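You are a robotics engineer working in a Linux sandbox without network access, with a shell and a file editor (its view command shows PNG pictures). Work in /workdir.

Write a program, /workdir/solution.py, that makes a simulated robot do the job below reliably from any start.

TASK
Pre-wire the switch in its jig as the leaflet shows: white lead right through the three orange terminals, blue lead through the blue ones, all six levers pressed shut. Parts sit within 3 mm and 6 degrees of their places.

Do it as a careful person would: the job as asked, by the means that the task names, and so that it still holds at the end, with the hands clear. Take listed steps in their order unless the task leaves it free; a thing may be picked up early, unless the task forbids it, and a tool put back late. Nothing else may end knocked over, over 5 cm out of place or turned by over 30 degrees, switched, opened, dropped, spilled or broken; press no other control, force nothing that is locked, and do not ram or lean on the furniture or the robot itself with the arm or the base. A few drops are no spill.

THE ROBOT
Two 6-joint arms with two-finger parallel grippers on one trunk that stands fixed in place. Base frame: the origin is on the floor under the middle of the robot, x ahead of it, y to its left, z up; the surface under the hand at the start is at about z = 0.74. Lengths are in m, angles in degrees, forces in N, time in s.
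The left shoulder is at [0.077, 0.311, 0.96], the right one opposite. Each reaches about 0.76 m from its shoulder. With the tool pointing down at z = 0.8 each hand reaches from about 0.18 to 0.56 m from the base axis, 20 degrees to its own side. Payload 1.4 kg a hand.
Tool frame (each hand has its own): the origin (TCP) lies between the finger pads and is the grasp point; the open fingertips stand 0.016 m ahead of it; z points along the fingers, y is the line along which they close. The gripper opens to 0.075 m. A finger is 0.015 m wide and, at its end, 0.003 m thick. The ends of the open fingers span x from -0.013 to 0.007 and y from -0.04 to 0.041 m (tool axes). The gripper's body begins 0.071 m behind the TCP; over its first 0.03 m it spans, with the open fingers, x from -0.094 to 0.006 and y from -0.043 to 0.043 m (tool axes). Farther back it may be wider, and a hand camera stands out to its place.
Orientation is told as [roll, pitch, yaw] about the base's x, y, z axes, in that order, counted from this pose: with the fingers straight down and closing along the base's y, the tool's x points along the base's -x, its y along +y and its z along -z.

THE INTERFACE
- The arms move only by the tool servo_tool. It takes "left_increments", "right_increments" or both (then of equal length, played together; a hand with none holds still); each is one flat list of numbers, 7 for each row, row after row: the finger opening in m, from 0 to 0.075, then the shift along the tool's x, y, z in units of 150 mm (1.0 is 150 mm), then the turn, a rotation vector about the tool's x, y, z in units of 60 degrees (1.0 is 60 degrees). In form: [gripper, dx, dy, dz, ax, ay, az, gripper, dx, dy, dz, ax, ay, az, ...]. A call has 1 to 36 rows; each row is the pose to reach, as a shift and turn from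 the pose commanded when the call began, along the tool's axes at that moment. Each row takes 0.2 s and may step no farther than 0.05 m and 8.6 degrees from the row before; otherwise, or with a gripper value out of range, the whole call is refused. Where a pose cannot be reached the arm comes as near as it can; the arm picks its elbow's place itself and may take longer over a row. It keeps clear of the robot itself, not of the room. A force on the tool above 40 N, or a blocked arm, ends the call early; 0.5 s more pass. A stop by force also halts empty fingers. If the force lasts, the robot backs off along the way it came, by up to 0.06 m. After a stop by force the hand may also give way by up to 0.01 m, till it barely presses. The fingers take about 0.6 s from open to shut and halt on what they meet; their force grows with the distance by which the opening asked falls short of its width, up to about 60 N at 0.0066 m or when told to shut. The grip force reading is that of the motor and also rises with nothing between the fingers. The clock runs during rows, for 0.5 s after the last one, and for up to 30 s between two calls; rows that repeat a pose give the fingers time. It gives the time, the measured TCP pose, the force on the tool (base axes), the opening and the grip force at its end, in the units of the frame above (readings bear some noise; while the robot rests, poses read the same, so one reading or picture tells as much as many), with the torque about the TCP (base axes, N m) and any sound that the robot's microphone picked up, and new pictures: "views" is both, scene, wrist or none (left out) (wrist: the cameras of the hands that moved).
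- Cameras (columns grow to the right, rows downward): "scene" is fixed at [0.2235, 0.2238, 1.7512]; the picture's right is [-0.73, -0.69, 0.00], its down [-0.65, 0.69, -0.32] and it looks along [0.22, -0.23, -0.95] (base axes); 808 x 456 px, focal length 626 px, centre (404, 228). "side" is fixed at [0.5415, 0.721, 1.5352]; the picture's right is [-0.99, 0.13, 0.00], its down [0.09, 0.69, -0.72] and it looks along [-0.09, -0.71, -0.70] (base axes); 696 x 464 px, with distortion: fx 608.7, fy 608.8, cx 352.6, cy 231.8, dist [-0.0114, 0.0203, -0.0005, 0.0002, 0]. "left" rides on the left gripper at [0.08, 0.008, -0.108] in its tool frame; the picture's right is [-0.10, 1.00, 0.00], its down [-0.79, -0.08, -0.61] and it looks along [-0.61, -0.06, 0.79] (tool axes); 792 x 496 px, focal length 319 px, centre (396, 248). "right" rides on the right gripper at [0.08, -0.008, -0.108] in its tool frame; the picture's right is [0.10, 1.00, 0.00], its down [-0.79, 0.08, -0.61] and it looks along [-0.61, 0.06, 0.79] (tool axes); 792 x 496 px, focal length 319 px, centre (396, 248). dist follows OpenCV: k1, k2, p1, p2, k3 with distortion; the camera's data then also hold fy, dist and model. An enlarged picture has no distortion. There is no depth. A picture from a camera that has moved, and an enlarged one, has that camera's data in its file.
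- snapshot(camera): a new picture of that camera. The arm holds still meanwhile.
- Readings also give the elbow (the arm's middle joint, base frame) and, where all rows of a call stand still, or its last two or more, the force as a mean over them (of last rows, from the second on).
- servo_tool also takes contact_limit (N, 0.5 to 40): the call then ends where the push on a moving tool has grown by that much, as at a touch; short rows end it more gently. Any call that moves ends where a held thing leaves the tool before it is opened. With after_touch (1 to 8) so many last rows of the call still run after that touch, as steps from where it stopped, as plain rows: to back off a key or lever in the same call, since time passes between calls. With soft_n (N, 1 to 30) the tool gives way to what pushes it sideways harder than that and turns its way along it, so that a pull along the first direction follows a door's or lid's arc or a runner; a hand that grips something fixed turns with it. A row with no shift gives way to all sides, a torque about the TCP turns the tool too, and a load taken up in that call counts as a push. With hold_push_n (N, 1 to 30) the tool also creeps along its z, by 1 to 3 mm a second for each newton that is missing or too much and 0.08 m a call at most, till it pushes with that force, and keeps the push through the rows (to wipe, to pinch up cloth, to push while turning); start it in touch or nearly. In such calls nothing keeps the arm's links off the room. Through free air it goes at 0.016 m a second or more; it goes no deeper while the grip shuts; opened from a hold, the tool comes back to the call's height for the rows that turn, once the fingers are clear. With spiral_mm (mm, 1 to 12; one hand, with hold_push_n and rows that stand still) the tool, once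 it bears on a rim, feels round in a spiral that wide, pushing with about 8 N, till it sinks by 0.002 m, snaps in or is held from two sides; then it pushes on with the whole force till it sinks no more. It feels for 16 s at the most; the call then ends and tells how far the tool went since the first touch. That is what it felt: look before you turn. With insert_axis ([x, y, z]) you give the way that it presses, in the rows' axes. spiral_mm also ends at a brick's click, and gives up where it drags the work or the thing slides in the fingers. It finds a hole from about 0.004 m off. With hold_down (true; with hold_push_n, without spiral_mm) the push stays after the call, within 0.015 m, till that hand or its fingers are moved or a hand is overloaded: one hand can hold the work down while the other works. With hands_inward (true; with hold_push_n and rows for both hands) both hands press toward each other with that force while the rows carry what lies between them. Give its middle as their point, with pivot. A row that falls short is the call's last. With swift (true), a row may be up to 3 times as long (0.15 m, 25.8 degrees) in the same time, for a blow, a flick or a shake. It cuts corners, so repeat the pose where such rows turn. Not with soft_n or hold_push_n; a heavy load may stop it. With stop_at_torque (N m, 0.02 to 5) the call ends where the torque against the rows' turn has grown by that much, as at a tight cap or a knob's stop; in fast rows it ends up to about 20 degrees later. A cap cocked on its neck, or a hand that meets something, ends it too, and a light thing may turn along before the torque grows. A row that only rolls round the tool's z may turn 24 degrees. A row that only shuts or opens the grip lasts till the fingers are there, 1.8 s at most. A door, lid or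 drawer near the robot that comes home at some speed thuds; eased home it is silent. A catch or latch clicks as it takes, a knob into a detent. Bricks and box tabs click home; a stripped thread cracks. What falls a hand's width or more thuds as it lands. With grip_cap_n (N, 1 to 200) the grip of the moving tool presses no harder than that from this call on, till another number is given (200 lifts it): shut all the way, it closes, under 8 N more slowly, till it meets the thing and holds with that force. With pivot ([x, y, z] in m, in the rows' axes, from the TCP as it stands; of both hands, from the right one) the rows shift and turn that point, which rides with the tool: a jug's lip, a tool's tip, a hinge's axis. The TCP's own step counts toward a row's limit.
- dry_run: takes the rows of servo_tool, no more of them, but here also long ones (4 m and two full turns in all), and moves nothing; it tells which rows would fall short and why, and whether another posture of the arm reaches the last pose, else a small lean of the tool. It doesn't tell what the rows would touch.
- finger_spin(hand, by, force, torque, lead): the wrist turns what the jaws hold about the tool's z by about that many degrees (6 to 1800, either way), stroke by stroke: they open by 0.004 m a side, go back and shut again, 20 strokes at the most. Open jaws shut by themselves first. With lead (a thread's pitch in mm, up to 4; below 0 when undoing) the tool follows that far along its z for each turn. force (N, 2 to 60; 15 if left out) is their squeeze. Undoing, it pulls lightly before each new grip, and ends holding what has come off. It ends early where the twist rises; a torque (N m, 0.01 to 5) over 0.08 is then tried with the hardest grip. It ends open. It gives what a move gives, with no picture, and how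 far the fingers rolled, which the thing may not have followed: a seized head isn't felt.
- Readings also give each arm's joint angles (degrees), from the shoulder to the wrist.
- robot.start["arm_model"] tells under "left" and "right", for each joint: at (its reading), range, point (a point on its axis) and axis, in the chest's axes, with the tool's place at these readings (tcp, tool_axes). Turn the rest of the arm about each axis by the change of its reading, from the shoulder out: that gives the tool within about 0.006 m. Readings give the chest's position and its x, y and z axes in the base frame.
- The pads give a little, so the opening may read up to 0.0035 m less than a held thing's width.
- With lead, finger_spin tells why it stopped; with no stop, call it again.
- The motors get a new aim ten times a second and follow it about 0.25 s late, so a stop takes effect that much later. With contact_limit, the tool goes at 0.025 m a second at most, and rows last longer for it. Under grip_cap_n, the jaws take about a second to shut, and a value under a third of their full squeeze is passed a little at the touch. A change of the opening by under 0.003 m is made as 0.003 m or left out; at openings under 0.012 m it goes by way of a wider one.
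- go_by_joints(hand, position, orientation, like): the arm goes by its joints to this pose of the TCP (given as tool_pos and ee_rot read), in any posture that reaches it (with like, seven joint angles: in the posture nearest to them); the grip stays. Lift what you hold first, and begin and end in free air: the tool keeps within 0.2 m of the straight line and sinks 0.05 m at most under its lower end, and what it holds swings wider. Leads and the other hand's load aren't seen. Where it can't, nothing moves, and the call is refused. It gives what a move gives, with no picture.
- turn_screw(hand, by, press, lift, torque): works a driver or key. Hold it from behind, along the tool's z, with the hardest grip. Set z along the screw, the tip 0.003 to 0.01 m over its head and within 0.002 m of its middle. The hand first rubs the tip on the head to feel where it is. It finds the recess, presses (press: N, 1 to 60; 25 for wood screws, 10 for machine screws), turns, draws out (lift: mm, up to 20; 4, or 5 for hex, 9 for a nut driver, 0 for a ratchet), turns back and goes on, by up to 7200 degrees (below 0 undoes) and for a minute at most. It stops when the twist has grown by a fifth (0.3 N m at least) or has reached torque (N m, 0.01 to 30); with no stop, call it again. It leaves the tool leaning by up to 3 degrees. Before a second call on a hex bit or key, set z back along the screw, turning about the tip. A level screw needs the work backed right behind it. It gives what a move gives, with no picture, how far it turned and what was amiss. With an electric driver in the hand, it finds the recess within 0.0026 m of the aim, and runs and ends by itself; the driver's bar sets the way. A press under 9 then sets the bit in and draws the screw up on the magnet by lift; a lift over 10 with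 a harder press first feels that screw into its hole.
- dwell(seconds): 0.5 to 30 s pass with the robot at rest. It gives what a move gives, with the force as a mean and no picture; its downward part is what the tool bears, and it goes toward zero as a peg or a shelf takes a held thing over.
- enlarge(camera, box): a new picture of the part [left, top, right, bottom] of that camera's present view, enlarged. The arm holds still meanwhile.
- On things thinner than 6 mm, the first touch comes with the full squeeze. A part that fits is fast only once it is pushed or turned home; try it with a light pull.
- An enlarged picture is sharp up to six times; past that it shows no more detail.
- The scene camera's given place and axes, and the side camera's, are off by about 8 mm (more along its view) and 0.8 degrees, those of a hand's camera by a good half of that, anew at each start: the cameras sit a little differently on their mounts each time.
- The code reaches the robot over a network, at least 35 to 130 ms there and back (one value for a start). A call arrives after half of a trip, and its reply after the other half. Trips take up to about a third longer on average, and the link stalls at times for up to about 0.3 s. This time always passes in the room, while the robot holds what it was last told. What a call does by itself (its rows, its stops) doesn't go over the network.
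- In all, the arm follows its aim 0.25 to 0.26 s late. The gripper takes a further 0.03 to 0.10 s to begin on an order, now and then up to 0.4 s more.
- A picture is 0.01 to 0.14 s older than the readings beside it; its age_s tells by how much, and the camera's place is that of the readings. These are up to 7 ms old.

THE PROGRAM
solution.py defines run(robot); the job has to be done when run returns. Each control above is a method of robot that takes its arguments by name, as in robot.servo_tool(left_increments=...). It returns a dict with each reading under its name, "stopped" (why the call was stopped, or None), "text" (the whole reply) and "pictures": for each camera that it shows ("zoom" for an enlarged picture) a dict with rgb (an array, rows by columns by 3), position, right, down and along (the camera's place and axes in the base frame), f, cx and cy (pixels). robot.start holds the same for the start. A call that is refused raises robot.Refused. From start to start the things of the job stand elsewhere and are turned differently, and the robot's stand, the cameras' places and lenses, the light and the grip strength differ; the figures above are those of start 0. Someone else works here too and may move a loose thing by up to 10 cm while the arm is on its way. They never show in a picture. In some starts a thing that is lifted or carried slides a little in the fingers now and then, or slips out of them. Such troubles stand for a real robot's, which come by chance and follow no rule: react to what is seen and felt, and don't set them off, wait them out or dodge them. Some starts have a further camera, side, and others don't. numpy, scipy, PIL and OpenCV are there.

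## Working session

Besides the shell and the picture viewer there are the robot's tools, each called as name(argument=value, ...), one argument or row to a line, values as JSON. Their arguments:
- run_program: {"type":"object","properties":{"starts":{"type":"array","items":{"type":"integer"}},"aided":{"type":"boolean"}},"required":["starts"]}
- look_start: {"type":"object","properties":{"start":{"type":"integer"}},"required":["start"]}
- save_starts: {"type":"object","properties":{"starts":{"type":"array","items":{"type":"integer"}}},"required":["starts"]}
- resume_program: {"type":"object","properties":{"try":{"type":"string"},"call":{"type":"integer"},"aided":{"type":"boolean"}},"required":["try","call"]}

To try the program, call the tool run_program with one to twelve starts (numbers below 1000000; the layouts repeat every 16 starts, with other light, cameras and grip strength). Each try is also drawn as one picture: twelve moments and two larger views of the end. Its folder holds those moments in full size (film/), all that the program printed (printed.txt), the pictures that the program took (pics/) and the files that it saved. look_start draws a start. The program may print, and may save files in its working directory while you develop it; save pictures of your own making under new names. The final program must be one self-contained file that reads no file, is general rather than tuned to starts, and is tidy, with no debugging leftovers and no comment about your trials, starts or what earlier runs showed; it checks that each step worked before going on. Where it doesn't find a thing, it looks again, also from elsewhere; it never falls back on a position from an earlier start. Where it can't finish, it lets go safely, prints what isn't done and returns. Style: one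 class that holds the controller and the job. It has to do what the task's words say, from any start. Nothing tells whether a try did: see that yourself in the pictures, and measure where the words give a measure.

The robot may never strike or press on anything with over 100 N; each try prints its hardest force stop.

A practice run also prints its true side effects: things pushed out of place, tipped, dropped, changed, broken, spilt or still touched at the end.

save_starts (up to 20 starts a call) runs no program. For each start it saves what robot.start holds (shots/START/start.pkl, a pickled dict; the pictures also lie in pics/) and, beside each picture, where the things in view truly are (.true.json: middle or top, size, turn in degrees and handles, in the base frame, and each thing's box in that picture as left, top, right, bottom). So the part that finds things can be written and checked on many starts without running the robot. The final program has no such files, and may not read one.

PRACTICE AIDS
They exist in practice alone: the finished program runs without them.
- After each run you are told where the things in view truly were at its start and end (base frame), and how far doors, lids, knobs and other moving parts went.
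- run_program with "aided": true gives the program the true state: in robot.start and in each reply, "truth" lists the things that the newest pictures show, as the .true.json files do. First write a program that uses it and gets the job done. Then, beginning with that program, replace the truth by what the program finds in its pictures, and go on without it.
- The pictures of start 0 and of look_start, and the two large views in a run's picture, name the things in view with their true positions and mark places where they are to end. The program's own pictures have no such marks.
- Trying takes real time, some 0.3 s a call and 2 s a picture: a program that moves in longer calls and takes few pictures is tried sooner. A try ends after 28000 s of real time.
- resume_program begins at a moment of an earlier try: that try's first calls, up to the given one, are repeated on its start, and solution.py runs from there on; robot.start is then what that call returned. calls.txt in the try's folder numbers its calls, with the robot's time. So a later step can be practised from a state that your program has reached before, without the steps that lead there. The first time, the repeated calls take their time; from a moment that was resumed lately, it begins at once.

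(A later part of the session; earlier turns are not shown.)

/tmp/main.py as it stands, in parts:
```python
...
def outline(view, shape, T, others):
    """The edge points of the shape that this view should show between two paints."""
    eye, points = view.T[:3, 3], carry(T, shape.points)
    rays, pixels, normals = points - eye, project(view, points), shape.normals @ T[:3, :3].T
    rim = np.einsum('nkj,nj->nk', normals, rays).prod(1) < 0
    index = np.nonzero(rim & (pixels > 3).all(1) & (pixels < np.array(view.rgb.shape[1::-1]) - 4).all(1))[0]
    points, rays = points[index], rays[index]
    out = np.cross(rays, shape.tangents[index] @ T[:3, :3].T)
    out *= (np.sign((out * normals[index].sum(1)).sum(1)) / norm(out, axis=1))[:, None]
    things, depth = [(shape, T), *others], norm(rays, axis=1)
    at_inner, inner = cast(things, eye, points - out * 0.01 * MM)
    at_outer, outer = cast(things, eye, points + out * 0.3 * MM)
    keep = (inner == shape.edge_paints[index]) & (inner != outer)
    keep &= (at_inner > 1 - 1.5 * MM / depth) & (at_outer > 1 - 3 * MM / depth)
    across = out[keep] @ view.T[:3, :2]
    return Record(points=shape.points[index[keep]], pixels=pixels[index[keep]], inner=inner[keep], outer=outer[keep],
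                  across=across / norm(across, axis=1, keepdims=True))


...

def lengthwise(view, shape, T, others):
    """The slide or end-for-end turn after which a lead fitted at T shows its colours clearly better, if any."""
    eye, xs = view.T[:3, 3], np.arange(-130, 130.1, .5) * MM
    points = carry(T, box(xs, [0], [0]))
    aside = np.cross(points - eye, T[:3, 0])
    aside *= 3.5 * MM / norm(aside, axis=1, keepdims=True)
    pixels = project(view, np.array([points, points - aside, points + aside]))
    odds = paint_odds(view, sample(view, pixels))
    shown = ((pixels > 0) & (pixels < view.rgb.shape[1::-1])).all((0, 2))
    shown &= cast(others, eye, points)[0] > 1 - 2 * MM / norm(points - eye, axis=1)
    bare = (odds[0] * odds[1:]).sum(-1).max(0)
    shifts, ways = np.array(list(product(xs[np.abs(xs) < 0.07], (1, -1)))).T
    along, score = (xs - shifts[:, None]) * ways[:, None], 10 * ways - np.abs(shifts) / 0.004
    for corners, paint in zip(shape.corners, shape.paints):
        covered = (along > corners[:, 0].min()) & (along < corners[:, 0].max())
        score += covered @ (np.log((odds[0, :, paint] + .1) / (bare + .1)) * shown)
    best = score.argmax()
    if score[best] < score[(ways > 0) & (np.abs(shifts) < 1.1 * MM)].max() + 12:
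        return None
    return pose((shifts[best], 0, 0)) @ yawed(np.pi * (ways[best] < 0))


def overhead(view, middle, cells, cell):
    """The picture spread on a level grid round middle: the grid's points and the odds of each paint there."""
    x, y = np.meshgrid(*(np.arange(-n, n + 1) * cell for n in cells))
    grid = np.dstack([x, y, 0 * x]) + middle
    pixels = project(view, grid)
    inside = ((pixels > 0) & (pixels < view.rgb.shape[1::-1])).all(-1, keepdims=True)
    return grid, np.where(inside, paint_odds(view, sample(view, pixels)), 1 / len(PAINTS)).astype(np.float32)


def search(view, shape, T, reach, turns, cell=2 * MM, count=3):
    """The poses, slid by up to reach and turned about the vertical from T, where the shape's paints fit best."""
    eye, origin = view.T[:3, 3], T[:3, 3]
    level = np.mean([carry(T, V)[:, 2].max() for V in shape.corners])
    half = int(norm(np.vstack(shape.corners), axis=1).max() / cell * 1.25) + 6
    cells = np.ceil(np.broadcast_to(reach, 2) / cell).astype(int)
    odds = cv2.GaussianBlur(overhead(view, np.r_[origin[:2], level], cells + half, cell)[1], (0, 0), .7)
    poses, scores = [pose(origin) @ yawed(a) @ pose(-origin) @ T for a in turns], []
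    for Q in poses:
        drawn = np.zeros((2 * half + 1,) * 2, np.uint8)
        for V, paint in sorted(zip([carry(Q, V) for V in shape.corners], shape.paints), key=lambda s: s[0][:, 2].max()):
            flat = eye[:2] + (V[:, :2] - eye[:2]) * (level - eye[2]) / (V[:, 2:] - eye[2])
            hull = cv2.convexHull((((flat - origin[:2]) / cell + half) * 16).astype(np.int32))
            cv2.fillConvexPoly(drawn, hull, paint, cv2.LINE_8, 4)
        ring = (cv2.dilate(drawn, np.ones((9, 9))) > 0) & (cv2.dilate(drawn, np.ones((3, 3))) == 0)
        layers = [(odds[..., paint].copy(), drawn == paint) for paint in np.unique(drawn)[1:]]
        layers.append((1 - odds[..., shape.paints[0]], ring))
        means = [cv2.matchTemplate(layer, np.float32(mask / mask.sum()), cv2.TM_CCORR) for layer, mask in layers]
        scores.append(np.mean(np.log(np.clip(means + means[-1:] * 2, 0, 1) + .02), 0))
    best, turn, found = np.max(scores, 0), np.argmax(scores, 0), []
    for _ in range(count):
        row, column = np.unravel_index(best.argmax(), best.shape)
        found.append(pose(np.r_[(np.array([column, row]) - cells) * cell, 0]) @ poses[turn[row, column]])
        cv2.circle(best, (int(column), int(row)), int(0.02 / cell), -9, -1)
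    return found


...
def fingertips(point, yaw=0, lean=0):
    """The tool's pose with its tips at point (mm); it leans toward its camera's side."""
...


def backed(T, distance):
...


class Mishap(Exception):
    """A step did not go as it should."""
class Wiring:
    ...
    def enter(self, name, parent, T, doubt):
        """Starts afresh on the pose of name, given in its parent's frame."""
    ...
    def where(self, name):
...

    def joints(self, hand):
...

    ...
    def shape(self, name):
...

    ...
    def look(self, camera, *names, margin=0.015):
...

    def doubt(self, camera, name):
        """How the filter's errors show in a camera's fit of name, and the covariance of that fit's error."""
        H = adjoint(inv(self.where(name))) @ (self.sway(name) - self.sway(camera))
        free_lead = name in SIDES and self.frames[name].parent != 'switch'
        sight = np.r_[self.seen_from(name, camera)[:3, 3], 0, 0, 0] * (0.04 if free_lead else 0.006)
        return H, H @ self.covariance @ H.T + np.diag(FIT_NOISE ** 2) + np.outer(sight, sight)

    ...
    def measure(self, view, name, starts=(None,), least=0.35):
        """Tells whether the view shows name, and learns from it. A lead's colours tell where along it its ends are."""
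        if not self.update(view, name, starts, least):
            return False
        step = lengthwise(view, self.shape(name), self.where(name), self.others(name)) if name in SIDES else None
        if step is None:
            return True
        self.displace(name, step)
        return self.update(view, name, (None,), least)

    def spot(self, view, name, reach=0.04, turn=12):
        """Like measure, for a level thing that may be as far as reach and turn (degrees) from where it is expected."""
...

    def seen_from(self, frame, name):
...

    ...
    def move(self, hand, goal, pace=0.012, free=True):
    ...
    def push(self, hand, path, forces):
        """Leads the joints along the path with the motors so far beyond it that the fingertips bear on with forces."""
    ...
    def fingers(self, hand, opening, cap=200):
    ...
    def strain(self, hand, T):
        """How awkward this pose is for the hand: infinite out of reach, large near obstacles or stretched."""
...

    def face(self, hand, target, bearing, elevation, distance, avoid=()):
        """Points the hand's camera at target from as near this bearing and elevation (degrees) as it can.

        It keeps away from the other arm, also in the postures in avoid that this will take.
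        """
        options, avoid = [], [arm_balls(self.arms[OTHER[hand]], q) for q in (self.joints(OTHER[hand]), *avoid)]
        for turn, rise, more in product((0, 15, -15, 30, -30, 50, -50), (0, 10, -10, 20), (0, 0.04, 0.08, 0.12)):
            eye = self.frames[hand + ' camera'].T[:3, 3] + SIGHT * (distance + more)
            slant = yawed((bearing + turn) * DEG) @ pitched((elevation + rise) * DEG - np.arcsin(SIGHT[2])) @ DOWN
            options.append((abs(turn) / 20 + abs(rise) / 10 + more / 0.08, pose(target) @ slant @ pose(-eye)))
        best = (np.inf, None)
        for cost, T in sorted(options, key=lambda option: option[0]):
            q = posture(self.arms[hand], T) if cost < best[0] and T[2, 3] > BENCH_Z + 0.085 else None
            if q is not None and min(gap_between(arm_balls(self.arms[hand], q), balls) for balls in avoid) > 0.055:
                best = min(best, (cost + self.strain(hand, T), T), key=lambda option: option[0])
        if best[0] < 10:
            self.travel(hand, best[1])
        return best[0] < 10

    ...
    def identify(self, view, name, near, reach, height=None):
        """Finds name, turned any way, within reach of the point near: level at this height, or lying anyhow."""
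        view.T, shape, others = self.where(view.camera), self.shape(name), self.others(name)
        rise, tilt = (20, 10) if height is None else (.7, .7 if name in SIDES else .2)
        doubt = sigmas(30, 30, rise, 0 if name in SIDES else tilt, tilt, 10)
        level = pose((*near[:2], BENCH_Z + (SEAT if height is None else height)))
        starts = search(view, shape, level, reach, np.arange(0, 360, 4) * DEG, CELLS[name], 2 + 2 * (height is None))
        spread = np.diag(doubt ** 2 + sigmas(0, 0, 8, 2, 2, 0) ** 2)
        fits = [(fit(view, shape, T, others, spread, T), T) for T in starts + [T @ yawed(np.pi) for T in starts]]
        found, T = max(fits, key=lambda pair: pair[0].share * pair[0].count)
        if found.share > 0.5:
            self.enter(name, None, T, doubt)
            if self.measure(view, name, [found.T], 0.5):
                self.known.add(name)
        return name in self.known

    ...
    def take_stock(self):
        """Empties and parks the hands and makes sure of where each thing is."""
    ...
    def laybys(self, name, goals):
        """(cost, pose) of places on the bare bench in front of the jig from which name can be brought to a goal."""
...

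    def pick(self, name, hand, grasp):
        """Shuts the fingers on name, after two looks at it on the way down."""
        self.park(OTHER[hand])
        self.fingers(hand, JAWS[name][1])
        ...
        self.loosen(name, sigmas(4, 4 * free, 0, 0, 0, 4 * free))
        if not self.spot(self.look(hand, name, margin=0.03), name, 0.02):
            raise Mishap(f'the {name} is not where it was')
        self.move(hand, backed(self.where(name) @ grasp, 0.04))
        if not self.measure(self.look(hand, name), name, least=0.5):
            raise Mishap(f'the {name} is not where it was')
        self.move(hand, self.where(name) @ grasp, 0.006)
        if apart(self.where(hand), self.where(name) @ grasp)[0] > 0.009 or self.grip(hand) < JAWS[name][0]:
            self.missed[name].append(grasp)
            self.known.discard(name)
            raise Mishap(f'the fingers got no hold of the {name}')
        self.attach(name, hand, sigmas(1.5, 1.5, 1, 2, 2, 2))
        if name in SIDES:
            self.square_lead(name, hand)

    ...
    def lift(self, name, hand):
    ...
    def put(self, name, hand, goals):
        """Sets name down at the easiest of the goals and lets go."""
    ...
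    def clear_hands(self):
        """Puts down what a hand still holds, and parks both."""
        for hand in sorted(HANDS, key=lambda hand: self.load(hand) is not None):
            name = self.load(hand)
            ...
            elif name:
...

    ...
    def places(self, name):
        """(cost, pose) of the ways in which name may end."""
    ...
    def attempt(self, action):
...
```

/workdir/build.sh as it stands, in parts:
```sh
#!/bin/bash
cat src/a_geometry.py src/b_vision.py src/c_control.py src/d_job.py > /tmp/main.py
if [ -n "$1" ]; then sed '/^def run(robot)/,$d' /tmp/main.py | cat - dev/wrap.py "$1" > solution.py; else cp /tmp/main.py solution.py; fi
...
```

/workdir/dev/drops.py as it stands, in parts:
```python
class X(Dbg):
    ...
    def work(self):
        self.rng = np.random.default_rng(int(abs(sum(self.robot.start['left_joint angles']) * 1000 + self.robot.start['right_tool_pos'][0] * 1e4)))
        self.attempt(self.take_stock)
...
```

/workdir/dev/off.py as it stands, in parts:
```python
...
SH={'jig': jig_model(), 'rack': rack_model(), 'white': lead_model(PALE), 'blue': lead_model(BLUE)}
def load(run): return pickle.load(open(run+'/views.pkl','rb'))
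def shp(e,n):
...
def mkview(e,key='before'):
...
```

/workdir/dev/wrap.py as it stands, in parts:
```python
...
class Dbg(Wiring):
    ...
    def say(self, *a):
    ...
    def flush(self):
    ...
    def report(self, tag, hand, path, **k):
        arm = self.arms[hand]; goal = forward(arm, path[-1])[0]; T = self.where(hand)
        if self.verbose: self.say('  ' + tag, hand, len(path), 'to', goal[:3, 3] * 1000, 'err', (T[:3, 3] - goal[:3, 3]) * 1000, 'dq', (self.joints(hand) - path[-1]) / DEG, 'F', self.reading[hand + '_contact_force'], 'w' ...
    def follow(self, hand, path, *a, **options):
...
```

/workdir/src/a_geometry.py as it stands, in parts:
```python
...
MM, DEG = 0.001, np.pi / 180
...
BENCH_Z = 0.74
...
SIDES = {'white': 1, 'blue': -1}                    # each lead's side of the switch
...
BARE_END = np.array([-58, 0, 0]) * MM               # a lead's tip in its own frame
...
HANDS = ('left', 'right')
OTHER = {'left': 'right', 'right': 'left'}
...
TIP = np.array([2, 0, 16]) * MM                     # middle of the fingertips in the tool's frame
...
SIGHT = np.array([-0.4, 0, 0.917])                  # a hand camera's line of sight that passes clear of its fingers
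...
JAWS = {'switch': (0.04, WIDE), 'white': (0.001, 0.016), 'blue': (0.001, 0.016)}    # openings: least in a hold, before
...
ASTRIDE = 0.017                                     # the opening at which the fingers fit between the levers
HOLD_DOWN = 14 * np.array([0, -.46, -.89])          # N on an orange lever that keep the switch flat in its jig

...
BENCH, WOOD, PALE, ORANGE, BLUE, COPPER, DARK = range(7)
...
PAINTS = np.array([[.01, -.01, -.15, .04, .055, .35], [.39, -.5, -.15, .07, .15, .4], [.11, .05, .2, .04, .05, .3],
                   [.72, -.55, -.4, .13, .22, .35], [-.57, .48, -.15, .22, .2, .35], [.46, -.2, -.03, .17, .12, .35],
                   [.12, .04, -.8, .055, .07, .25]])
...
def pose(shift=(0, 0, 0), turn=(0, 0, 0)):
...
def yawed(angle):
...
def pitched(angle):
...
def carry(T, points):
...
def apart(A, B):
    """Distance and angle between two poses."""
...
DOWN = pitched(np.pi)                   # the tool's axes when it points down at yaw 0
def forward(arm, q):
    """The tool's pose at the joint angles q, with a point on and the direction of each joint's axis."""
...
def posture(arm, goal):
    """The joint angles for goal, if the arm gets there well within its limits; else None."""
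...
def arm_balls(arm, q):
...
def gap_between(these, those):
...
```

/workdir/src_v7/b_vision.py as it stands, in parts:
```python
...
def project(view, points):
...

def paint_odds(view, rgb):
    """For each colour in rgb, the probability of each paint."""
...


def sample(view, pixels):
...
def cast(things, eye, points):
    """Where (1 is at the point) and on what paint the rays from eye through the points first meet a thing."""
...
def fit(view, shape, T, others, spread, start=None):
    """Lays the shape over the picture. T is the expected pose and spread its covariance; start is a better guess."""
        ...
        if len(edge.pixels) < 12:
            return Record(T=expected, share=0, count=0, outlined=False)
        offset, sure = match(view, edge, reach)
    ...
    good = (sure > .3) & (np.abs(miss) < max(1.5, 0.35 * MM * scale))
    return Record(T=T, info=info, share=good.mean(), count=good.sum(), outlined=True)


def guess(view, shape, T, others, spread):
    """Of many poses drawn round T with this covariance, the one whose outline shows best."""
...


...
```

run_program(
  starts=[402],
  aided=true,
)

```text
start 402: the program ran to its end; ended at 163 s after 99 calls; force stops 0; side effects: none; picture: runs/052_start402/film.png
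truly, at the start (base frame, m): lever-terminal switch middle [0.438, 0.061, 0.754], turned 129.0 degrees; white bridge lead middle [0.452, -0.29, 0.765], turned -90.0 degrees; blue bridge lead middle [0.408, -0.29, 0.765], turned -90.0 degrees; grey bell push module middle [0.42, 0.29, 0.757], turned -90.0 degrees; white socket module middle [0.42, 0.235, 0.757], turned -90.0 degrees; red pigtail middle [0.511, 0.284, 0.788], turned -90.0 degrees; brown pigtail middle [0.512, 0.252, 0.788], turned -90.0 degrees; cream switch module middle [0.42, 0.18, 0.757], turned -90.0 degrees; blue pigtail middle [0.547, 0.283, 0.788], turned -90.0 degrees; white pigtail middle [0.512, 0.218, 0.788], turned -90.0 degrees; green pigtail middle [0.547, 0.25, 0.788], turned -90.0 degrees; white face plate middle [0.44, 0.605, 0.757], turned -90.0 degrees; black pigtail middle [0.548, 0.218, 0.788], turned -90.0 degrees; yellow pigtail middle [0.548, 0.186, 0.788], turned -90.0 degrees; first blue terminal lever middle [0.433, 0.082, 0.776], turned to 60.0 degrees (shut 0.0, open 60.0); first orange terminal lever middle [0.418, 0.071, 0.776], turned to 60.0 degrees (shut 0.0, open 60.0)
truly, at the end (base frame, m): lever-terminal switch middle [0.475, -0.1, 0.772], turned 90.0 degrees; white bridge lead middle [0.353, 0.037, 0.742], turned 133.0 degrees; blue bridge lead middle [0.408, -0.29, 0.765], turned -90.0 degrees; cream switch module middle [0.42, 0.18, 0.757], turned -90.0 degrees; white socket module middle [0.42, 0.235, 0.757], turned -90.0 degrees; first orange terminal lever middle [0.465, -0.081, 0.794], turned to 60.0 degrees (shut 0.0, open 60.0); first blue terminal lever middle [0.484, -0.081, 0.794], turned to 60.0 degrees (shut 0.0, open 60.0); second orange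 terminal lever middle [0.465, -0.1, 0.794], turned to 60.0 degrees (shut 0.0, open 60.0); second blue terminal lever middle [0.484, -0.1, 0.794], turned to 60.0 degrees (shut 0.0, open 60.0); grey bell push module middle [0.42, 0.29, 0.757], turned -90.0 degrees; third orange terminal lever middle [0.465, -0.12, 0.794], turned to 60.0 degrees (shut 0.0, open 60.0); third blue terminal lever middle [0.484, -0.12, 0.794], turned to 60.0 degrees (shut 0.0, open 60.0); red pigtail middle [0.511, 0.284, 0.788], turned -90.0 degrees; green pigtail middle [0.547, 0.25, 0.788], turned -90.0 degrees; blue pigtail middle [0.547, 0.283, 0.788], turned -90.0 degrees; triple switch leaflet middle [0.734, -0.159, 0.873], turned -100.0 degrees
truly, parts that move: first blue terminal lever turns from 0 (shut) to 60 (open) degrees: 60 at the start, 60 to 60 on the way, 60 at the end; first orange terminal lever turns from 0 (shut) to 60 (open) degrees: 60 at the start, 60 to 60 on the way, 60 at the end; third orange terminal lever turns from 0 (shut) to 60 (open) degrees: 60 at the start, 60 to 60 on the way, 60 at the end; second orange terminal lever turns from 0 (shut) to 60 (open) degrees: 60 at the start, 60 to 60 on the way, 60 at the end; third blue terminal lever turns from 0 (shut) to 60 (open) degrees: 60 at the start, 60 to 60 on the way, 60 at the end; second blue terminal lever turns from 0 (shut) to 60 (open) degrees: 60 at the start, 60 to 60 on the way, 60 at the end
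Mishap: the right hand fell short
Mishap: the left hand fell short
Mishap: the left hand fell short
Mishap: the left hand fell short
Mishap: the left hand fell short
Mishap: the left hand fell short
Mishap: the left hand fell short
Not done: thread the white lead
Not done: shut the levers on the white lead
Not done: thread the blue lead
Not done: shut the levers on the blue lead
```

```bash
cd /workdir && grep -an "STEP\|MISHAP\|SLIDE\|FIND\|GRIP\|PIC\|ROUTE\|TELL\|white\|REPLY\|follow" runs/052_start402/dbg.txt | sed 's/ sig .*chi/ chi/' | cut -c1-250 | sed -n '30,90p'
```

```text
55:  86.9 ROUTE white right detour 7.0 took 2.1
56:  96.3   follow right 18 to [ 455.8  -326.82  866.94] err [ 0.76  0.4  -0.09] dq [ 0.16  0.11 -0.2  -0.05  0.18 -0.43] F [0.4, 0.2, -0.9] w 15.6 
57:  96.3 v31 right camera white OK share 0.99 n 205 inn [-1.03  0.89  0.24  0.03  0.02  0.07] chi 0.3
58:  98.7   follow right 5 to [ 456.64 -326.    816.96] err [ 0.61 -0.43 -1.35] dq [ 0.02  0.47 -0.48  0.22  0.15 -0.2 ] F [-0.6, 0.2, 0.4] w 15.6 
59:  98.7 v32 right camera white OK share 0.89 n 184 inn [ 0.02  0.21 -0.1  -0.    0.02  0.05] chi 0.3
60: 101.5   follow right 7 to [ 456.78 -325.94  776.95] err [0.56 0.05 0.86] dq [ 0.04  0.04 -0.32  0.31  0.04 -0.15] F [0.4, 0.2, -0.3] w 15.6 
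61: 104.1 GRIP right 0.0025 0.0025 tip z 761.8862636378525 jig z 739.7361590963264 white z 765.0070011777968 F [0.2, -1.2, -0.3] 22.2
62: 104.1 PIC 33
63: 106.2   follow right 4 to [ 456.84 -326.09  817.88] err [ 0.92 -0.45  1.23] dq [-0.02 -0.13 -0.11  0.03  0.06  0.08] F [0.8, -0.7, -0.1] w 2.5 
64: 117.6   follow right 25 to [335.14  64.85 794.54] err [-1.2  -1.83 -0.05] dq [-0.05 -0.23  0.43 -0.03 -0.12  0.68] F [-1.9, -1.2, 0.5] w 2.5 
65: 120.6   follow right 9 to [335.15  64.85 751.54] err [0.53 0.91 5.42] dq [-0.05 -0.64 -0.13  0.43 -0.11  0.27] F [-1.1, -0.1, 1.3] w 2.5 
66: 124.0   follow right 6 to [336.89  66.27 827.22] err [0.52 0.45 0.2 ] dq [-0.03  0.29 -0.58  0.39 -0.02  0.07] F [0.7, 0.7, 0.1] w 15.4 
68: 124.0 v34 right camera white OK share 1.00 n 225 inn [ 0.49 -1.14 -0.43 -0.06 -0.09 -0.64] chi 0.2
69: 124.0 STEP take_stock 
70: 130.6   follow right 26 to [ 267. -300.  946.] err [-0.67 -0.79  1.41] dq [-0.01 -1.    0.47 -0.32  0.18 -0.29] F [-0.2, -0.7, -0.2] w 15.4 
73: 130.6 v36 scene camera white OK share 1.00 n 248 inn [ 0.3   0.4  -0.3  -0.   -0.01  0.21] chi 0.4
75: 130.6 STEP thread ('white',)
76: 130.6 ROUTE white left final 2.0 took 0.1
77: 138.4   follow left 20 to [319.36  44.33 840.12] err [-4.69  0.45 -4.08] dq [ 0.28  0.31  0.56 -0.14 -0.71 -0.42] F [0.3, 0.3, -0.3] w 16.1 
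78: 138.4 v39 left camera white OK share 1.00 n 245 inn [ 0.54 -0.2  -2.26  0.02 -0.13 -0.41] chi 0.4
79: 140.6   follow left 4 to [328.13  54.07 791.8 ] err [-1.32  0.06 -0.81] dq [ 0.13  0.33 -0.26  0.42 -0.12 -0.22] F [0.3, 0.1, -0.9] w 16.1 
80: 140.6 v40 left camera white OK share 0.94 n 231 inn [-0.08  1.75  0.12 -0.32 -0.18 -0.12] chi 2.0
81: 143.6   follow left 7 to [334.3   59.15 753.17] err [-1.15 -0.23  3.47] dq [ 0.06 -0.56  0.04  0.58 -0.22  0.02] F [-1.2, 0.4, 3.4] w 16.1 
82: 146.2 GRIP left -0.002 -0.002 tip z 741.9131354734868 jig z 739.711951643454 white z 741.497557354321 F [-0.7, 0.6, 1.8] 1.0
83: 146.2 PIC 41
84: 148.9 REPLY ['right hand out of reach, approached as far as the arm can: row 10 (row 10: the arm would meet the other arm; short by 0.008 m and 2.0 degrees)']
85: 148.9 MISHAP the right hand fell short
86: 148.9 STEP take_stock 
87: 150.9 REPLY ['left hand out of reach, approached as far as the arm can: row 1 (row 1: the arm would meet the other arm; short by 0.032 m and 1.0 degrees)']
88: 150.9 MISHAP the left hand fell short
89: 150.9 STEP take_stock 
90: 151.7 REPLY ['left hand out of reach, approached as far as the arm can: row 1 (row 1: the arm would meet the other arm; short by 0.03 m and 1.0 degrees)']
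91: 151.7 MISHAP the left hand fell short
92: 151.7 STEP take_stock 
93: 152.5 REPLY ['left hand out of reach, approached as far as the arm can: row 1 (row 1: the arm would meet the other arm; short by 0.031 m and 1.0 degrees)']
94: 152.5 MISHAP the left hand fell short
95: 152.5 STEP take_stock 
96: 153.3 REPLY ['left hand out of reach, approached as far as the arm can: row 1 (row 1: the arm would meet the other arm; short by 0.03 m and 1.0 degrees)']
97: 153.3 MISHAP the left hand fell short
98: 153.3 STEP clear_hands 
99: 154.1 REPLY ['left hand out of reach, approached as far as the arm can: row 1 (row 1: the arm would meet the other arm; short by 0.031 m and 1.0 degrees)']
100: 154.1 MISHAP the left hand fell short
101: 154.1 STEP fingers ('left', 0.075)
102: 156.1 STEP park ('left',)
103: 156.9 REPLY ['left hand out of reach, approached as far as the arm can: row 1 (row 1: the arm would meet the other arm; short by 0.044 m and 5.0 degrees)']
104: 156.9 MISHAP the left hand fell short
105: 156.9 STEP fingers ('right', 0.075)
106: 158.7 STEP park ('right',)
107: 161.7   follow right 9 to [ 267. -300.  946.] err [-5.67 -0.94 -3.07] dq [-0.04 -2.97  3.14 -2.08  0.6   1.41] F [-0.5, 0.1, 0.1] w 75.0 
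```

```bash
cd /workdir && python3 - <<'E'
import re
p='src/b_vision.py'; s=open(p).read()
s=s.replace("return Record(T=expected, share=0, count=0, outlined=False)","return Record(T=expected, share=0, count=0, shares={}, outlined=False)")
s=s.replace("return Record(T=T, info=info, share=good.mean(), count=good.sum(), outlined=True)","shares = {p: (good[edge.inner == p].sum(), (edge.inner == p).sum()) for p in set(shape.paints)}\n    return Record(T=T, info=info, share=good.mean(), count=good.sum(), shares=shares, outlined=True)")
open(p,'w').write(s)
E
cat > /tmp/t7.py <<'E'
import glob
from multiprocessing import Pool
exec(open('/workdir/dev/off.py').read())
def one(run):
    out=[]; L=load(run); seen=set()
    for e in L:
        n=e['name']
        if n in HANDS or not e['ok'] or e['before']['parent'][n] in HANDS or (e['n'],n) in seen: continue
        first = e['n']<=14
        if not first and not (n in SIDES or e['camera'].startswith('scene')) and e['n']%4: continue
        seen.add((e['n'],n))
        v=mkview(e); S=np.diag(np.array([2,2,2,2,2,2.])/U)**2
        others=[(shp(e,k),T) for k,T in e['before']['T'].items() if k!=n and (k in e['before']['known'] or k in HANDS)]
        f=fit(v,shp(e,n),e['fit'],others,S)
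        g=fit(v,SH['blue' if n=='white' else 'white'],e['fit'],others,S) if n in SIDES else fit(v,shp(e,n),e['fit']@yawed(np.pi),others,S)
        out.append((run[5:],e['n'],e['camera'][:5],n,e['before']['parent'][n],f.share,f.shares,g.share,g.shares))
    return out
if __name__=='__main__':
    runs=sorted(glob.glob('runs/04[4578]_start*'))+['runs/051_start408','runs/052_start402']
    runs=[r for r in runs if glob.glob(r+'/views.pkl')]
    R=sum(Pool(6).map(one,runs),[]); pickle.dump(R,open('/tmp/shares.pkl','wb')); print(len(runs),len(R))
E
nproc; time python3 /tmp/t7.py; cat > /tmp/t8.py <<'E'
import pickle,numpy as np,collections
np.set_printoptions(precision=2,suppress=True,linewidth=200)
R=pickle.load(open('/tmp/shares.pkl','rb')); G=collections.defaultdict(list)
def weak(s): return min((a/max(b,1) for a,b in s.values()),default=0)
for run,n,cam,name,par,sh,shs,gsh,gshs in R:
    G[name,cam=='scene',par=='switch', n<=14].append((weak(shs),weak(gshs),sh,gsh))
for k in sorted(G):
    A=np.array(G[k]); print(k,len(A),'true weakest pct',np.percentile(A[:,0],[0,2,10,50]),'wrong',np.percentile(A[:,1],[50,90,98,100]),'wrong share',np.percentile(A[:,3],[50,100]),'share diff min %.2f'%(A[:,2]-A[:,3]).min())
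E
python3 /tmp/t8.py
```

```text
2
21 1376
('blue', False, False, False) 30 true weakest pct [0.5  0.53 0.59 0.68] wrong [0.43 0.47 0.48 0.49] wrong share [0.54 0.67] share diff min 0.15
('blue', False, True, False) 84 true weakest pct [0.   0.   0.43 0.71] wrong [0.18 0.24 0.27 0.27] wrong share [0.26 0.35] share diff min 0.43
('blue', True, False, False) 117 true weakest pct [0.51 0.52 0.58 0.9 ] wrong [0.3  0.36 0.38 0.42] wrong share [0.54 0.66] share diff min 0.20
('blue', True, False, True) 36 true weakest pct [0.51 0.51 0.62 0.95] wrong [0.29 0.35 0.39 0.42] wrong share [0.56 0.67] share diff min 0.25
('blue', True, True, False) 31 true weakest pct [0.   0.05 0.09 0.38] wrong [0.16 0.24 0.26 0.28] wrong share [0.21 0.36] share diff min 0.60
('jig', False, False, False) 243 true weakest pct [0.   0.   0.   0.72] wrong [0.   0.   0.   0.94] wrong share [0.78 0.99] share diff min -0.16
('jig', False, False, True) 37 true weakest pct [0.   0.   0.75 0.91] wrong [0.   0.   0.73 0.84] wrong share [0.85 0.94] share diff min -0.13
('jig', True, False, True) 21 true weakest pct [0.   0.35 0.9  0.99] wrong [0.   0.   0.26 0.43] wrong share [0.86 0.87] share diff min -0.09
('rack', False, False, True) 4 true weakest pct [0.33 0.33 0.35 0.44] wrong [0.44 0.5  0.51 0.52] wrong share [0.47 0.53] share diff min 0.35
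('rack', True, False, True) 21 true weakest pct [0.89 0.9  0.91 0.95] wrong [0.65 0.74 0.78 0.79] wrong share [0.68 0.81] share diff min 0.14
('switch', False, False, False) 192 true weakest pct [0.   0.   0.38 0.77] wrong [0. 0. 0. 0.] wrong share [0.36 0.54] share diff min 0.15
('switch', False, False, True) 7 true weakest pct [0.63 0.63 0.63 0.67] wrong [0. 0. 0. 0.] wrong share [0.41 0.5 ] share diff min 0.39
('switch', True, False, False) 146 true weakest pct [0.   0.01 0.15 0.67] wrong [0. 0. 0. 0.] wrong share [0.4  0.46] share diff min 0.21
('switch', True, False, True) 38 true weakest pct [0.46 0.51 0.55 0.76] wrong [0. 0. 0. 0.] wrong share [0.42 0.42] share diff min 0.35
('white', False, False, False) 41 true weakest pct [0.62 0.62 0.65 0.76] wrong [0. 0. 0. 0.] wrong share [0.34 0.45] share diff min 0.35
('white', False, True, False) 144 true weakest pct [0.   0.   0.03 0.5 ] wrong [0.   0.01 0.02 0.02] wrong share [0.05 0.09] share diff min 0.51
('white', True, False, False) 87 true weakest pct [0.52 0.52 0.57 0.9 ] wrong [0. 0. 0. 0.] wrong share [0.43 0.47] share diff min 0.43
('white', True, False, True) 36 true weakest pct [0.56 0.56 0.57 0.97] wrong [0. 0. 0. 0.] wrong share [0.45 0.47] share diff min 0.43
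('white', True, True, False) 61 true weakest pct [0.13 0.26 0.33 0.72] wrong [0. 0. 0. 0.] wrong share [0.06 0.1 ] share diff min 0.60
real	1m11.273s
user	2m18.419s
sys	0m0.749s
```

```bash
cd /workdir && cp src_v7/b_vision.py src/b_vision.py && python3 - <<'E'
p='src/b_vision.py'; s=open(p).read()
s=s.replace('''def guess(view, shape, T, others, spread):''','''def marked(view, shape, T, others):
    """How well (0 to 1) the shape's blue parts, or else its main ones, show their paint: it tells look-alikes apart."""
    paint = BLUE if BLUE in shape.paints else shape.paints[0]
    points = carry(T, np.vstack([.3 * V + .7 * V.mean(0) for V, p in zip(shape.corners, shape.paints) if p == paint]))
    pixels = project(view, points)
    shown = within(view, pixels) & (cast([(shape, T), *others], view.T[:3, 3], points)[1] == paint)
    return paint_odds(view, sample(view, pixels[None]))[0, shown, paint].sum() / max(shown.sum(), 8)


def guess(view, shape, T, others, spread):''')
s=s.replace('''def paint_odds(view, rgb):''','''def within(view, pixels, margin=0):
    return ((pixels > margin) & (pixels < np.array(view.rgb.shape[1::-1]) - 1 - margin)).all(-1)


def paint_odds(view, rgb):''') if 'def paint_odds' in s else s
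open(p,'w').write(s)
E
grep -n "def paint_odds\|def within\|def marked" src/*.py
cat > /tmp/t7.py <<'E'
import glob
from multiprocessing import Pool
exec(open('/workdir/dev/off.py').read())
def one(run):
    out=[]; L=load(run); seen=set()
    for e in L:
        n=e['name']
        if n in HANDS or not e['ok'] or e['before']['parent'][n] in HANDS or (e['n'],n) in seen: continue
        seen.add((e['n'],n))
        v=mkview(e)
        others=[(shp(e,k),T) for k,T in e['before']['T'].items() if k!=n and (k in e['before']['known'] or k in HANDS)]
        f=marked(v,shp(e,n),e['fit'],others)
        g=marked(v,SH['blue' if n=='white' else 'white'],e['fit'],others) if n in SIDES else marked(v,shp(e,n),e['fit']@yawed(np.pi),others)
        out.append((run[5:],e['n'],e['camera'][:5],n,e['before']['parent'][n],f,g))
    return out
if __name__=='__main__':
    runs=sorted(glob.glob('runs/04[4578]_start*'))+['runs/051_start408']
    runs=[r for r in runs if glob.glob(r+'/views.pkl')]
    R=sum(Pool(2).map(one,runs),[]); pickle.dump(R,open('/tmp/shares.pkl','wb')); print(len(runs),len(R))
    import collections; G=collections.defaultdict(list)
    for run,n,cam,name,par,f,g in R: G[name,cam=='scene',par=='switch', n<=14].append((f,g))
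    for k in sorted(G):
        A=np.array(G[k]); print(k,len(A),'true pct',np.percentile(A[:,0],[0,2,10,50]),'wrong',np.percentile(A[:,1],[50,90,98,100]))
E
time python3 /tmp/t7.py
```

```text
src/b_vision.py:17:def within(view, pixels, margin=0):
src/b_vision.py:21:def paint_odds(view, rgb):
src/b_vision.py:112:def marked(view, shape, T, others):
20 2641
('blue', False, False, False) 30 true pct [1. 1. 1. 1.] wrong [0. 0. 0. 0.]
('blue', False, True, False) 84 true pct [1. 1. 1. 1.] wrong [0. 0. 0. 0.]
('blue', True, False, False) 114 true pct [1. 1. 1. 1.] wrong [0. 0. 0. 0.]
('blue', True, False, True) 35 true pct [1. 1. 1. 1.] wrong [0. 0. 0. 0.]
('blue', True, True, False) 31 true pct [0.99 0.99 0.99 1.  ] wrong [0. 0. 0. 0.]
('jig', False, False, False) 971 true pct [0. 0. 0. 1.] wrong [0.   0.   0.   0.81]
('jig', False, False, True) 35 true pct [1. 1. 1. 1.] wrong [0. 0. 0. 0.]
('jig', True, False, True) 20 true pct [1. 1. 1. 1.] wrong [0. 0. 0. 0.]
('rack', False, False, False) 2 true pct [0.3 0.3 0.3 0.3] wrong [0.44 0.44 0.45 0.45]
('rack', False, False, True) 4 true pct [0.37 0.38 0.44 0.63] wrong [0.55 0.58 0.59 0.59]
('rack', True, False, True) 20 true pct [0.6  0.61 0.68 0.89] wrong [0.93 0.94 0.94 0.94]
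('switch', False, False, False) 748 true pct [0.72 0.8  0.86 0.98] wrong [0.   0.26 0.78 1.  ]
('switch', False, False, True) 7 true pct [0.95 0.96 0.98 1.  ] wrong [0. 0. 0. 0.]
('switch', True, False, False) 143 true pct [0.98 0.98 0.99 1.  ] wrong [0. 0. 0. 0.]
('switch', True, False, True) 37 true pct [0.99 0.99 1.   1.  ] wrong [0. 0. 0. 0.]
('white', False, False, False) 36 true pct [0.96 0.96 0.98 0.99] wrong [0. 0. 0. 0.]
('white', False, True, False) 144 true pct [0.94 0.96 0.98 0.99] wrong [0. 0. 0. 0.]
('white', True, False, False) 84 true pct [0.97 0.97 0.98 0.99] wrong [0. 0. 0. 0.]
('white', True, False, True) 35 true pct [0.97 0.97 0.98 0.99] wrong [0. 0. 0. 0.]
('white', True, True, False) 61 true pct [0.93 0.95 0.98 0.99] wrong [0. 0. 0. 0.]
real	0m11.888s
user	0m21.191s
sys	0m0.366s
```

```bash
cd /workdir && sed -i "s/\.true\.json'))}/.true.json'))['things']}/g; s/\.true\.json'))},/.true.json'))['things']},/" /tmp/t9.py && time python3 /tmp/t9.py
```

```text
47
(None, 'rack') 29191190009010001000099010010119009101010109110
(None, 'jig') 00110001010000000100000000011000210000019000010
(None, 'switch') 00000000000000000000000000000000000000000000000
((0.5, 1), 'rack') 10110001011111111110111101111010100110001110101
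((0.5, 1), 'jig') 00000000000000000000000000000000000000000000000
((0.5, 1), 'switch') 00000000000000000000000000000000000000000000000
((1, 1), 'rack') 10110001111111111110111101111110110110001110111
((1, 1), 'jig') 00000000000000000000000000000000000000000000000
((1, 1), 'switch') 00000000000000000000000000000000000000000000000
((0.75, 1), 'rack') 10110001111111111110111101111110110110001110111
((0.75, 1), 'jig') 00000000000000000000000000000000000000000000000
((0.75, 1), 'switch') 00000000000000000000000000000000000000000000000
['030_start10', '030_start101', '030_start102', '031_start103', '030_start104', '030_start14', '030_start19', '030_start6', '031_start11', '037_start105', '037_start106', '038_start107', '032_start108', '038_start109', '036_start110', '038_start111', '038_start112', '042_start113', '043_start114', '044_start201', '044_start202', '044_start203', '044_start204', '047_start301', '047_start302', '045_start303', '045_start304', '045_start305', '045_start306', '045_start307', '045_start308', '047_start309', '045_start310', '045_start311', '045_start312', '048_start321', '048_start322', '048_start323', '048_start324', '049_start401', '052_start402', '049_start403', '049_start404', '049_start405', '049_start406', '049_start407', '051_start408']
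real	1m45.231s
user	3m14.315s
sys	0m9.698s
```

```bash
cd /workdir && python3 - <<'E'
def edit(p,*pairs):
    s=open(p).read()
    for a,b in pairs:
        assert s.count(a)==1,(p,a,s.count(a))
        s=s.replace(a,b)
    open(p,'w').write(s)
edit('src/b_vision.py',
("np.nonzero(rim & (pixels > 3).all(1) & (pixels < np.array(view.rgb.shape[1::-1]) - 4).all(1))[0]","np.nonzero(rim & within(view, pixels, 3))[0]"),
('''def lengthwise(view, shape, T, others):
    """The slide or end-for-end turn after which a lead fitted at T shows its colours clearly better, if any."""''',
'''def lengthwise(view, shape, T, others, free):
    """The slide or, if it lies free, the turn end for end after which a lead shows its colours clearly better."""'''),
("    shown = ((pixels > 0) & (pixels < view.rgb.shape[1::-1])).all((0, 2))\n","    shown = within(view, pixels).all(0) & (odds[0, :, DARK] < 0.5)\n"),
("xs[np.abs(xs) < 0.07], (1, -1)))).T","xs[np.abs(xs) < 0.07], (1, -1) if free else [1]))).T"),
('''    inside = ((pixels > 0) & (pixels < view.rgb.shape[1::-1])).all(-1, keepdims=True)
    return grid, np.where(inside, paint_odds(view, sample(view, pixels)), 1 / len(PAINTS)).astype(np.float32)''',
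'''    odds = np.where(within(view, pixels)[..., None], paint_odds(view, sample(view, pixels)), 1 / len(PAINTS))
    return grid, odds.astype(np.float32)'''),
('''        layers.append((1 - odds[..., shape.paints[0]], ring))
''','''        weights = [np.sqrt(mask.sum()) for _, mask in layers]
        layers.append((1 - odds[..., shape.paints[0]], ring))
'''),
("scores.append(np.mean(np.log(np.clip(means + means[-1:] * 2, 0, 1) + .02), 0))","scores.append(np.average(np.log(np.clip(means, 0, 1) + .02), 0, [*weights, sum(weights)]))"),
)
edit('src/c_control.py',
('''        free_lead = name in SIDES and self.frames[name].parent != 'switch'
        sight = np.r_[self.seen_from(name, camera)[:3, 3], 0, 0, 0] * (0.04 if free_lead else 0.006)''',
'''        lone_lead = name in SIDES and self.frames[name].parent != 'switch'
        sight = np.r_[self.seen_from(name, camera)[:3, 3], 0, 0, 0] * (0.04 if lone_lead else 0.006)'''),
('''        step = lengthwise(view, self.shape(name), self.where(name), self.others(name)) if name in SIDES else None
''','''        free = self.frames[name].parent not in ('switch', *HANDS)
        step = lengthwise(view, self.shape(name), self.where(name), self.others(name), free) if name in SIDES else None
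'''),
('''    def face(self, hand, target, bearing, elevation, distance, avoid=()):
        """Points the hand's camera at target from as near this bearing and elevation (degrees) as it can.

        It keeps away from the other arm, also in the postures in avoid that this will take.
        """
        options, avoid = [], [arm_balls(self.arms[OTHER[hand]], q) for q in (self.joints(OTHER[hand]), *avoid)]
        for turn, rise, more in product((0, 15, -15, 30, -30, 50, -50), (0, 10, -10, 20), (0, 0.04, 0.08, 0.12)):
            eye = self.frames[hand + ' camera'].T[:3, 3] + SIGHT * (distance + more)
            slant = yawed((bearing + turn) * DEG) @ pitched((elevation + rise) * DEG - np.arcsin(SIGHT[2])) @ DOWN
            options.append((abs(turn) / 20 + abs(rise) / 10 + more / 0.08, pose(target) @ slant @ pose(-eye)))
        best = (np.inf, None)
        for cost, T in sorted(options, key=lambda option: option[0]):
            q = posture(self.arms[hand], T) if cost < best[0] and T[2, 3] > BENCH_Z + 0.085 else None
            if q is not None and min(gap_between(arm_balls(self.arms[hand], q), balls) for balls in avoid) > 0.055:
                best = min(best, (cost + self.strain(hand, T), T), key=lambda option: option[0])
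''','''    def hidden(self, hand, q, eye):
        """The share of its lead's front that the hand hides from eye at the joint angles q."""
        T = forward(self.arms[hand], q)[0]
        front = carry(T @ self.frames[self.load(hand)].T, np.linspace(BARE_END, -BARE_END / 4, 20))
        return np.mean(cast([(self.shape(hand), T)], eye, front)[0] < 1)

    def face(self, hand, target, bearing, elevation, distance, sweep=()):
        """Points the hand's camera at target from as near this bearing and elevation (degrees) as it can.

        It keeps away from the other arm. If that will feed a lead along the sweep, it keeps the lead in sight.
        """
        options, other, eye = [], OTHER[hand], self.frames[hand + ' camera'].T[:3, 3]
        for turn, rise, more in product((0, 15, -15, 30, -30, 50, -50), (0, 10, -10, 20), np.arange(5) * 0.04):
            slant = yawed((bearing + turn) * DEG) @ pitched((elevation + rise) * DEG - np.arcsin(SIGHT[2])) @ DOWN
            T = pose(target) @ slant @ pose(-eye - SIGHT * (distance + more))
            options.append((abs(turn) / 20 + abs(rise) / 10 + more / 0.08, T))
        best, avoid = (np.inf, None), [arm_balls(self.arms[other], q) for q in (self.joints(other), *sweep)]
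        for cost, T in sorted(options, key=lambda option: option[0]):
            q = posture(self.arms[hand], T) if cost < best[0] and T[2, 3] > BENCH_Z + 0.085 else None
            if q is not None and min(gap_between(arm_balls(self.arms[hand], q), balls) for balls in avoid) > 0.055:
                cost += 6 * max((self.hidden(other, q, carry(T, eye)) for q in sweep), default=0)
                best = min(best, (cost + self.strain(hand, T), T), key=lambda option: option[0])
'''))
edit('src/d_job.py',
('''        found, T = max(fits, key=lambda pair: pair[0].share * pair[0].count)
        if found.share > 0.5:
            self.enter(name, None, T, doubt)
''','''        fits = [(found, T) for found, T in fits if found.share > 0.5 and marked(view, shape, found.T, others) > 0.3]
        if fits:
            found, T = max(fits, key=lambda pair: pair[0].share * pair[0].count)
            self.enter(name, None, T, doubt)
'''),
('''        if not self.spot(self.look(hand, name, margin=0.03), name, 0.02):
            raise Mishap(f'the {name} is not where it was')
        self.move(hand, backed(self.where(name) @ grasp, 0.04))
        if not self.measure(self.look(hand, name), name, least=0.5):
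            raise Mishap(f'the {name} is not where it was')
        self.move(hand, self.where(name) @ grasp, 0.006)
        if apart(self.where(hand), self.where(name) @ grasp)[0] > 0.009 or self.grip(hand) < JAWS[name][0]:
            self.missed[name].append(grasp)
            self.known.discard(name)
            raise Mishap(f'the fingers got no hold of the {name}')
''','''        if not self.spot(self.look(hand, name, margin=0.03), name, 0.02):
            raise self.lost(name, 'is not where it was')
        self.move(hand, backed(self.where(name) @ grasp, 0.04))
        if not self.measure(self.look(hand, name), name, least=0.5):
            raise self.lost(name, 'is not where it was')
        self.move(hand, self.where(name) @ grasp, 0.006)
        if name in SIDES and self.where(name)[2, 3] < self.where('jig')[2, 3] + 0.008:
            self.push(hand, [self.joints(hand)] * 2, [ON_BENCH] * 2)
        if apart(self.where(hand), self.where(name) @ grasp)[0] > 0.009 or self.grip(hand) < JAWS[name][0]:
            self.missed[name].append(grasp)
            raise self.lost(name, 'did not come between the fingers')
'''),
('''    def pick(self, name, hand, grasp):''','''    def lost(self, name, words):
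        """A mishap after which name has to be looked for afresh."""
        self.known.discard(name)
        return Mishap(f'the {name} {words}')

    def pick(self, name, hand, grasp):'''),
("key=lambda hand: self.load(hand) is not None):","key=lambda hand: (self.load(hand) is not None, -self.where(hand)[2, 3])):"),
)
edit('src/a_geometry.py',
("HOLD_DOWN = 14","ON_BENCH = np.array([0, 0, -4])                     # N that keep the fingertips down as they shut on a flat-lying lead\nHOLD_DOWN = 14"))
E
cat > dev/bench.py <<'E'
class X(Dbg):
    def grip(self, hand):
        a = self.fingers(hand, 0, 2); b = self.fingers(hand, 0)
        self.say('GRIP', hand, a, b, 'tip z %.1f' % ((carry(self.where(hand), TIP)[2] - self.where('jig')[2, 3]) * 1000), 'F', self.reading[hand + '_contact_force'])
        return b
    def trial(self):
        self.take_stock(); name = 'white'; rng = np.random.default_rng(int(abs(sum(self.robot.start['left_joint angles']) * 1000)))
        for k in range(9):
            self.take_stock()
            lay = self.laybys(name, self.places(name)); goals = [(0, T) for c, T in lay]; rng.shuffle(goals)
            roll, lean = ((0, 0), (15, 0), (-15, 0), (15, 20), (0, 20))[k % 5]; hold = rng.choice((33, 43, 18))
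            self.grasps = lambda n, final: [(0, pose(turn=(roll * DEG, 0, 0)) @ fingertips((hold, 0, -4), yaw, lean)) for yaw in (0, 180)]
            plan = self.plan(name, self.where(name), goals, False); del self.grasps
            if plan.cost > 15: self.say('SKIP'); continue
            self.say('TRY', plan.hand, 'roll', roll, 'lean', lean, 'hold', hold)
            def go():
                self.pick(name, plan.hand, plan.grasp); self.lift(name, plan.hand); self.put(name, plan.hand, goals)
            self.attempt(go)
def run(robot):
    w = X(robot)
    try: w.trial()
    finally: w.flush()
E
./build.sh dev/bench.py; awk 'length>120' /tmp/main.py
```

```text
(no output)
```

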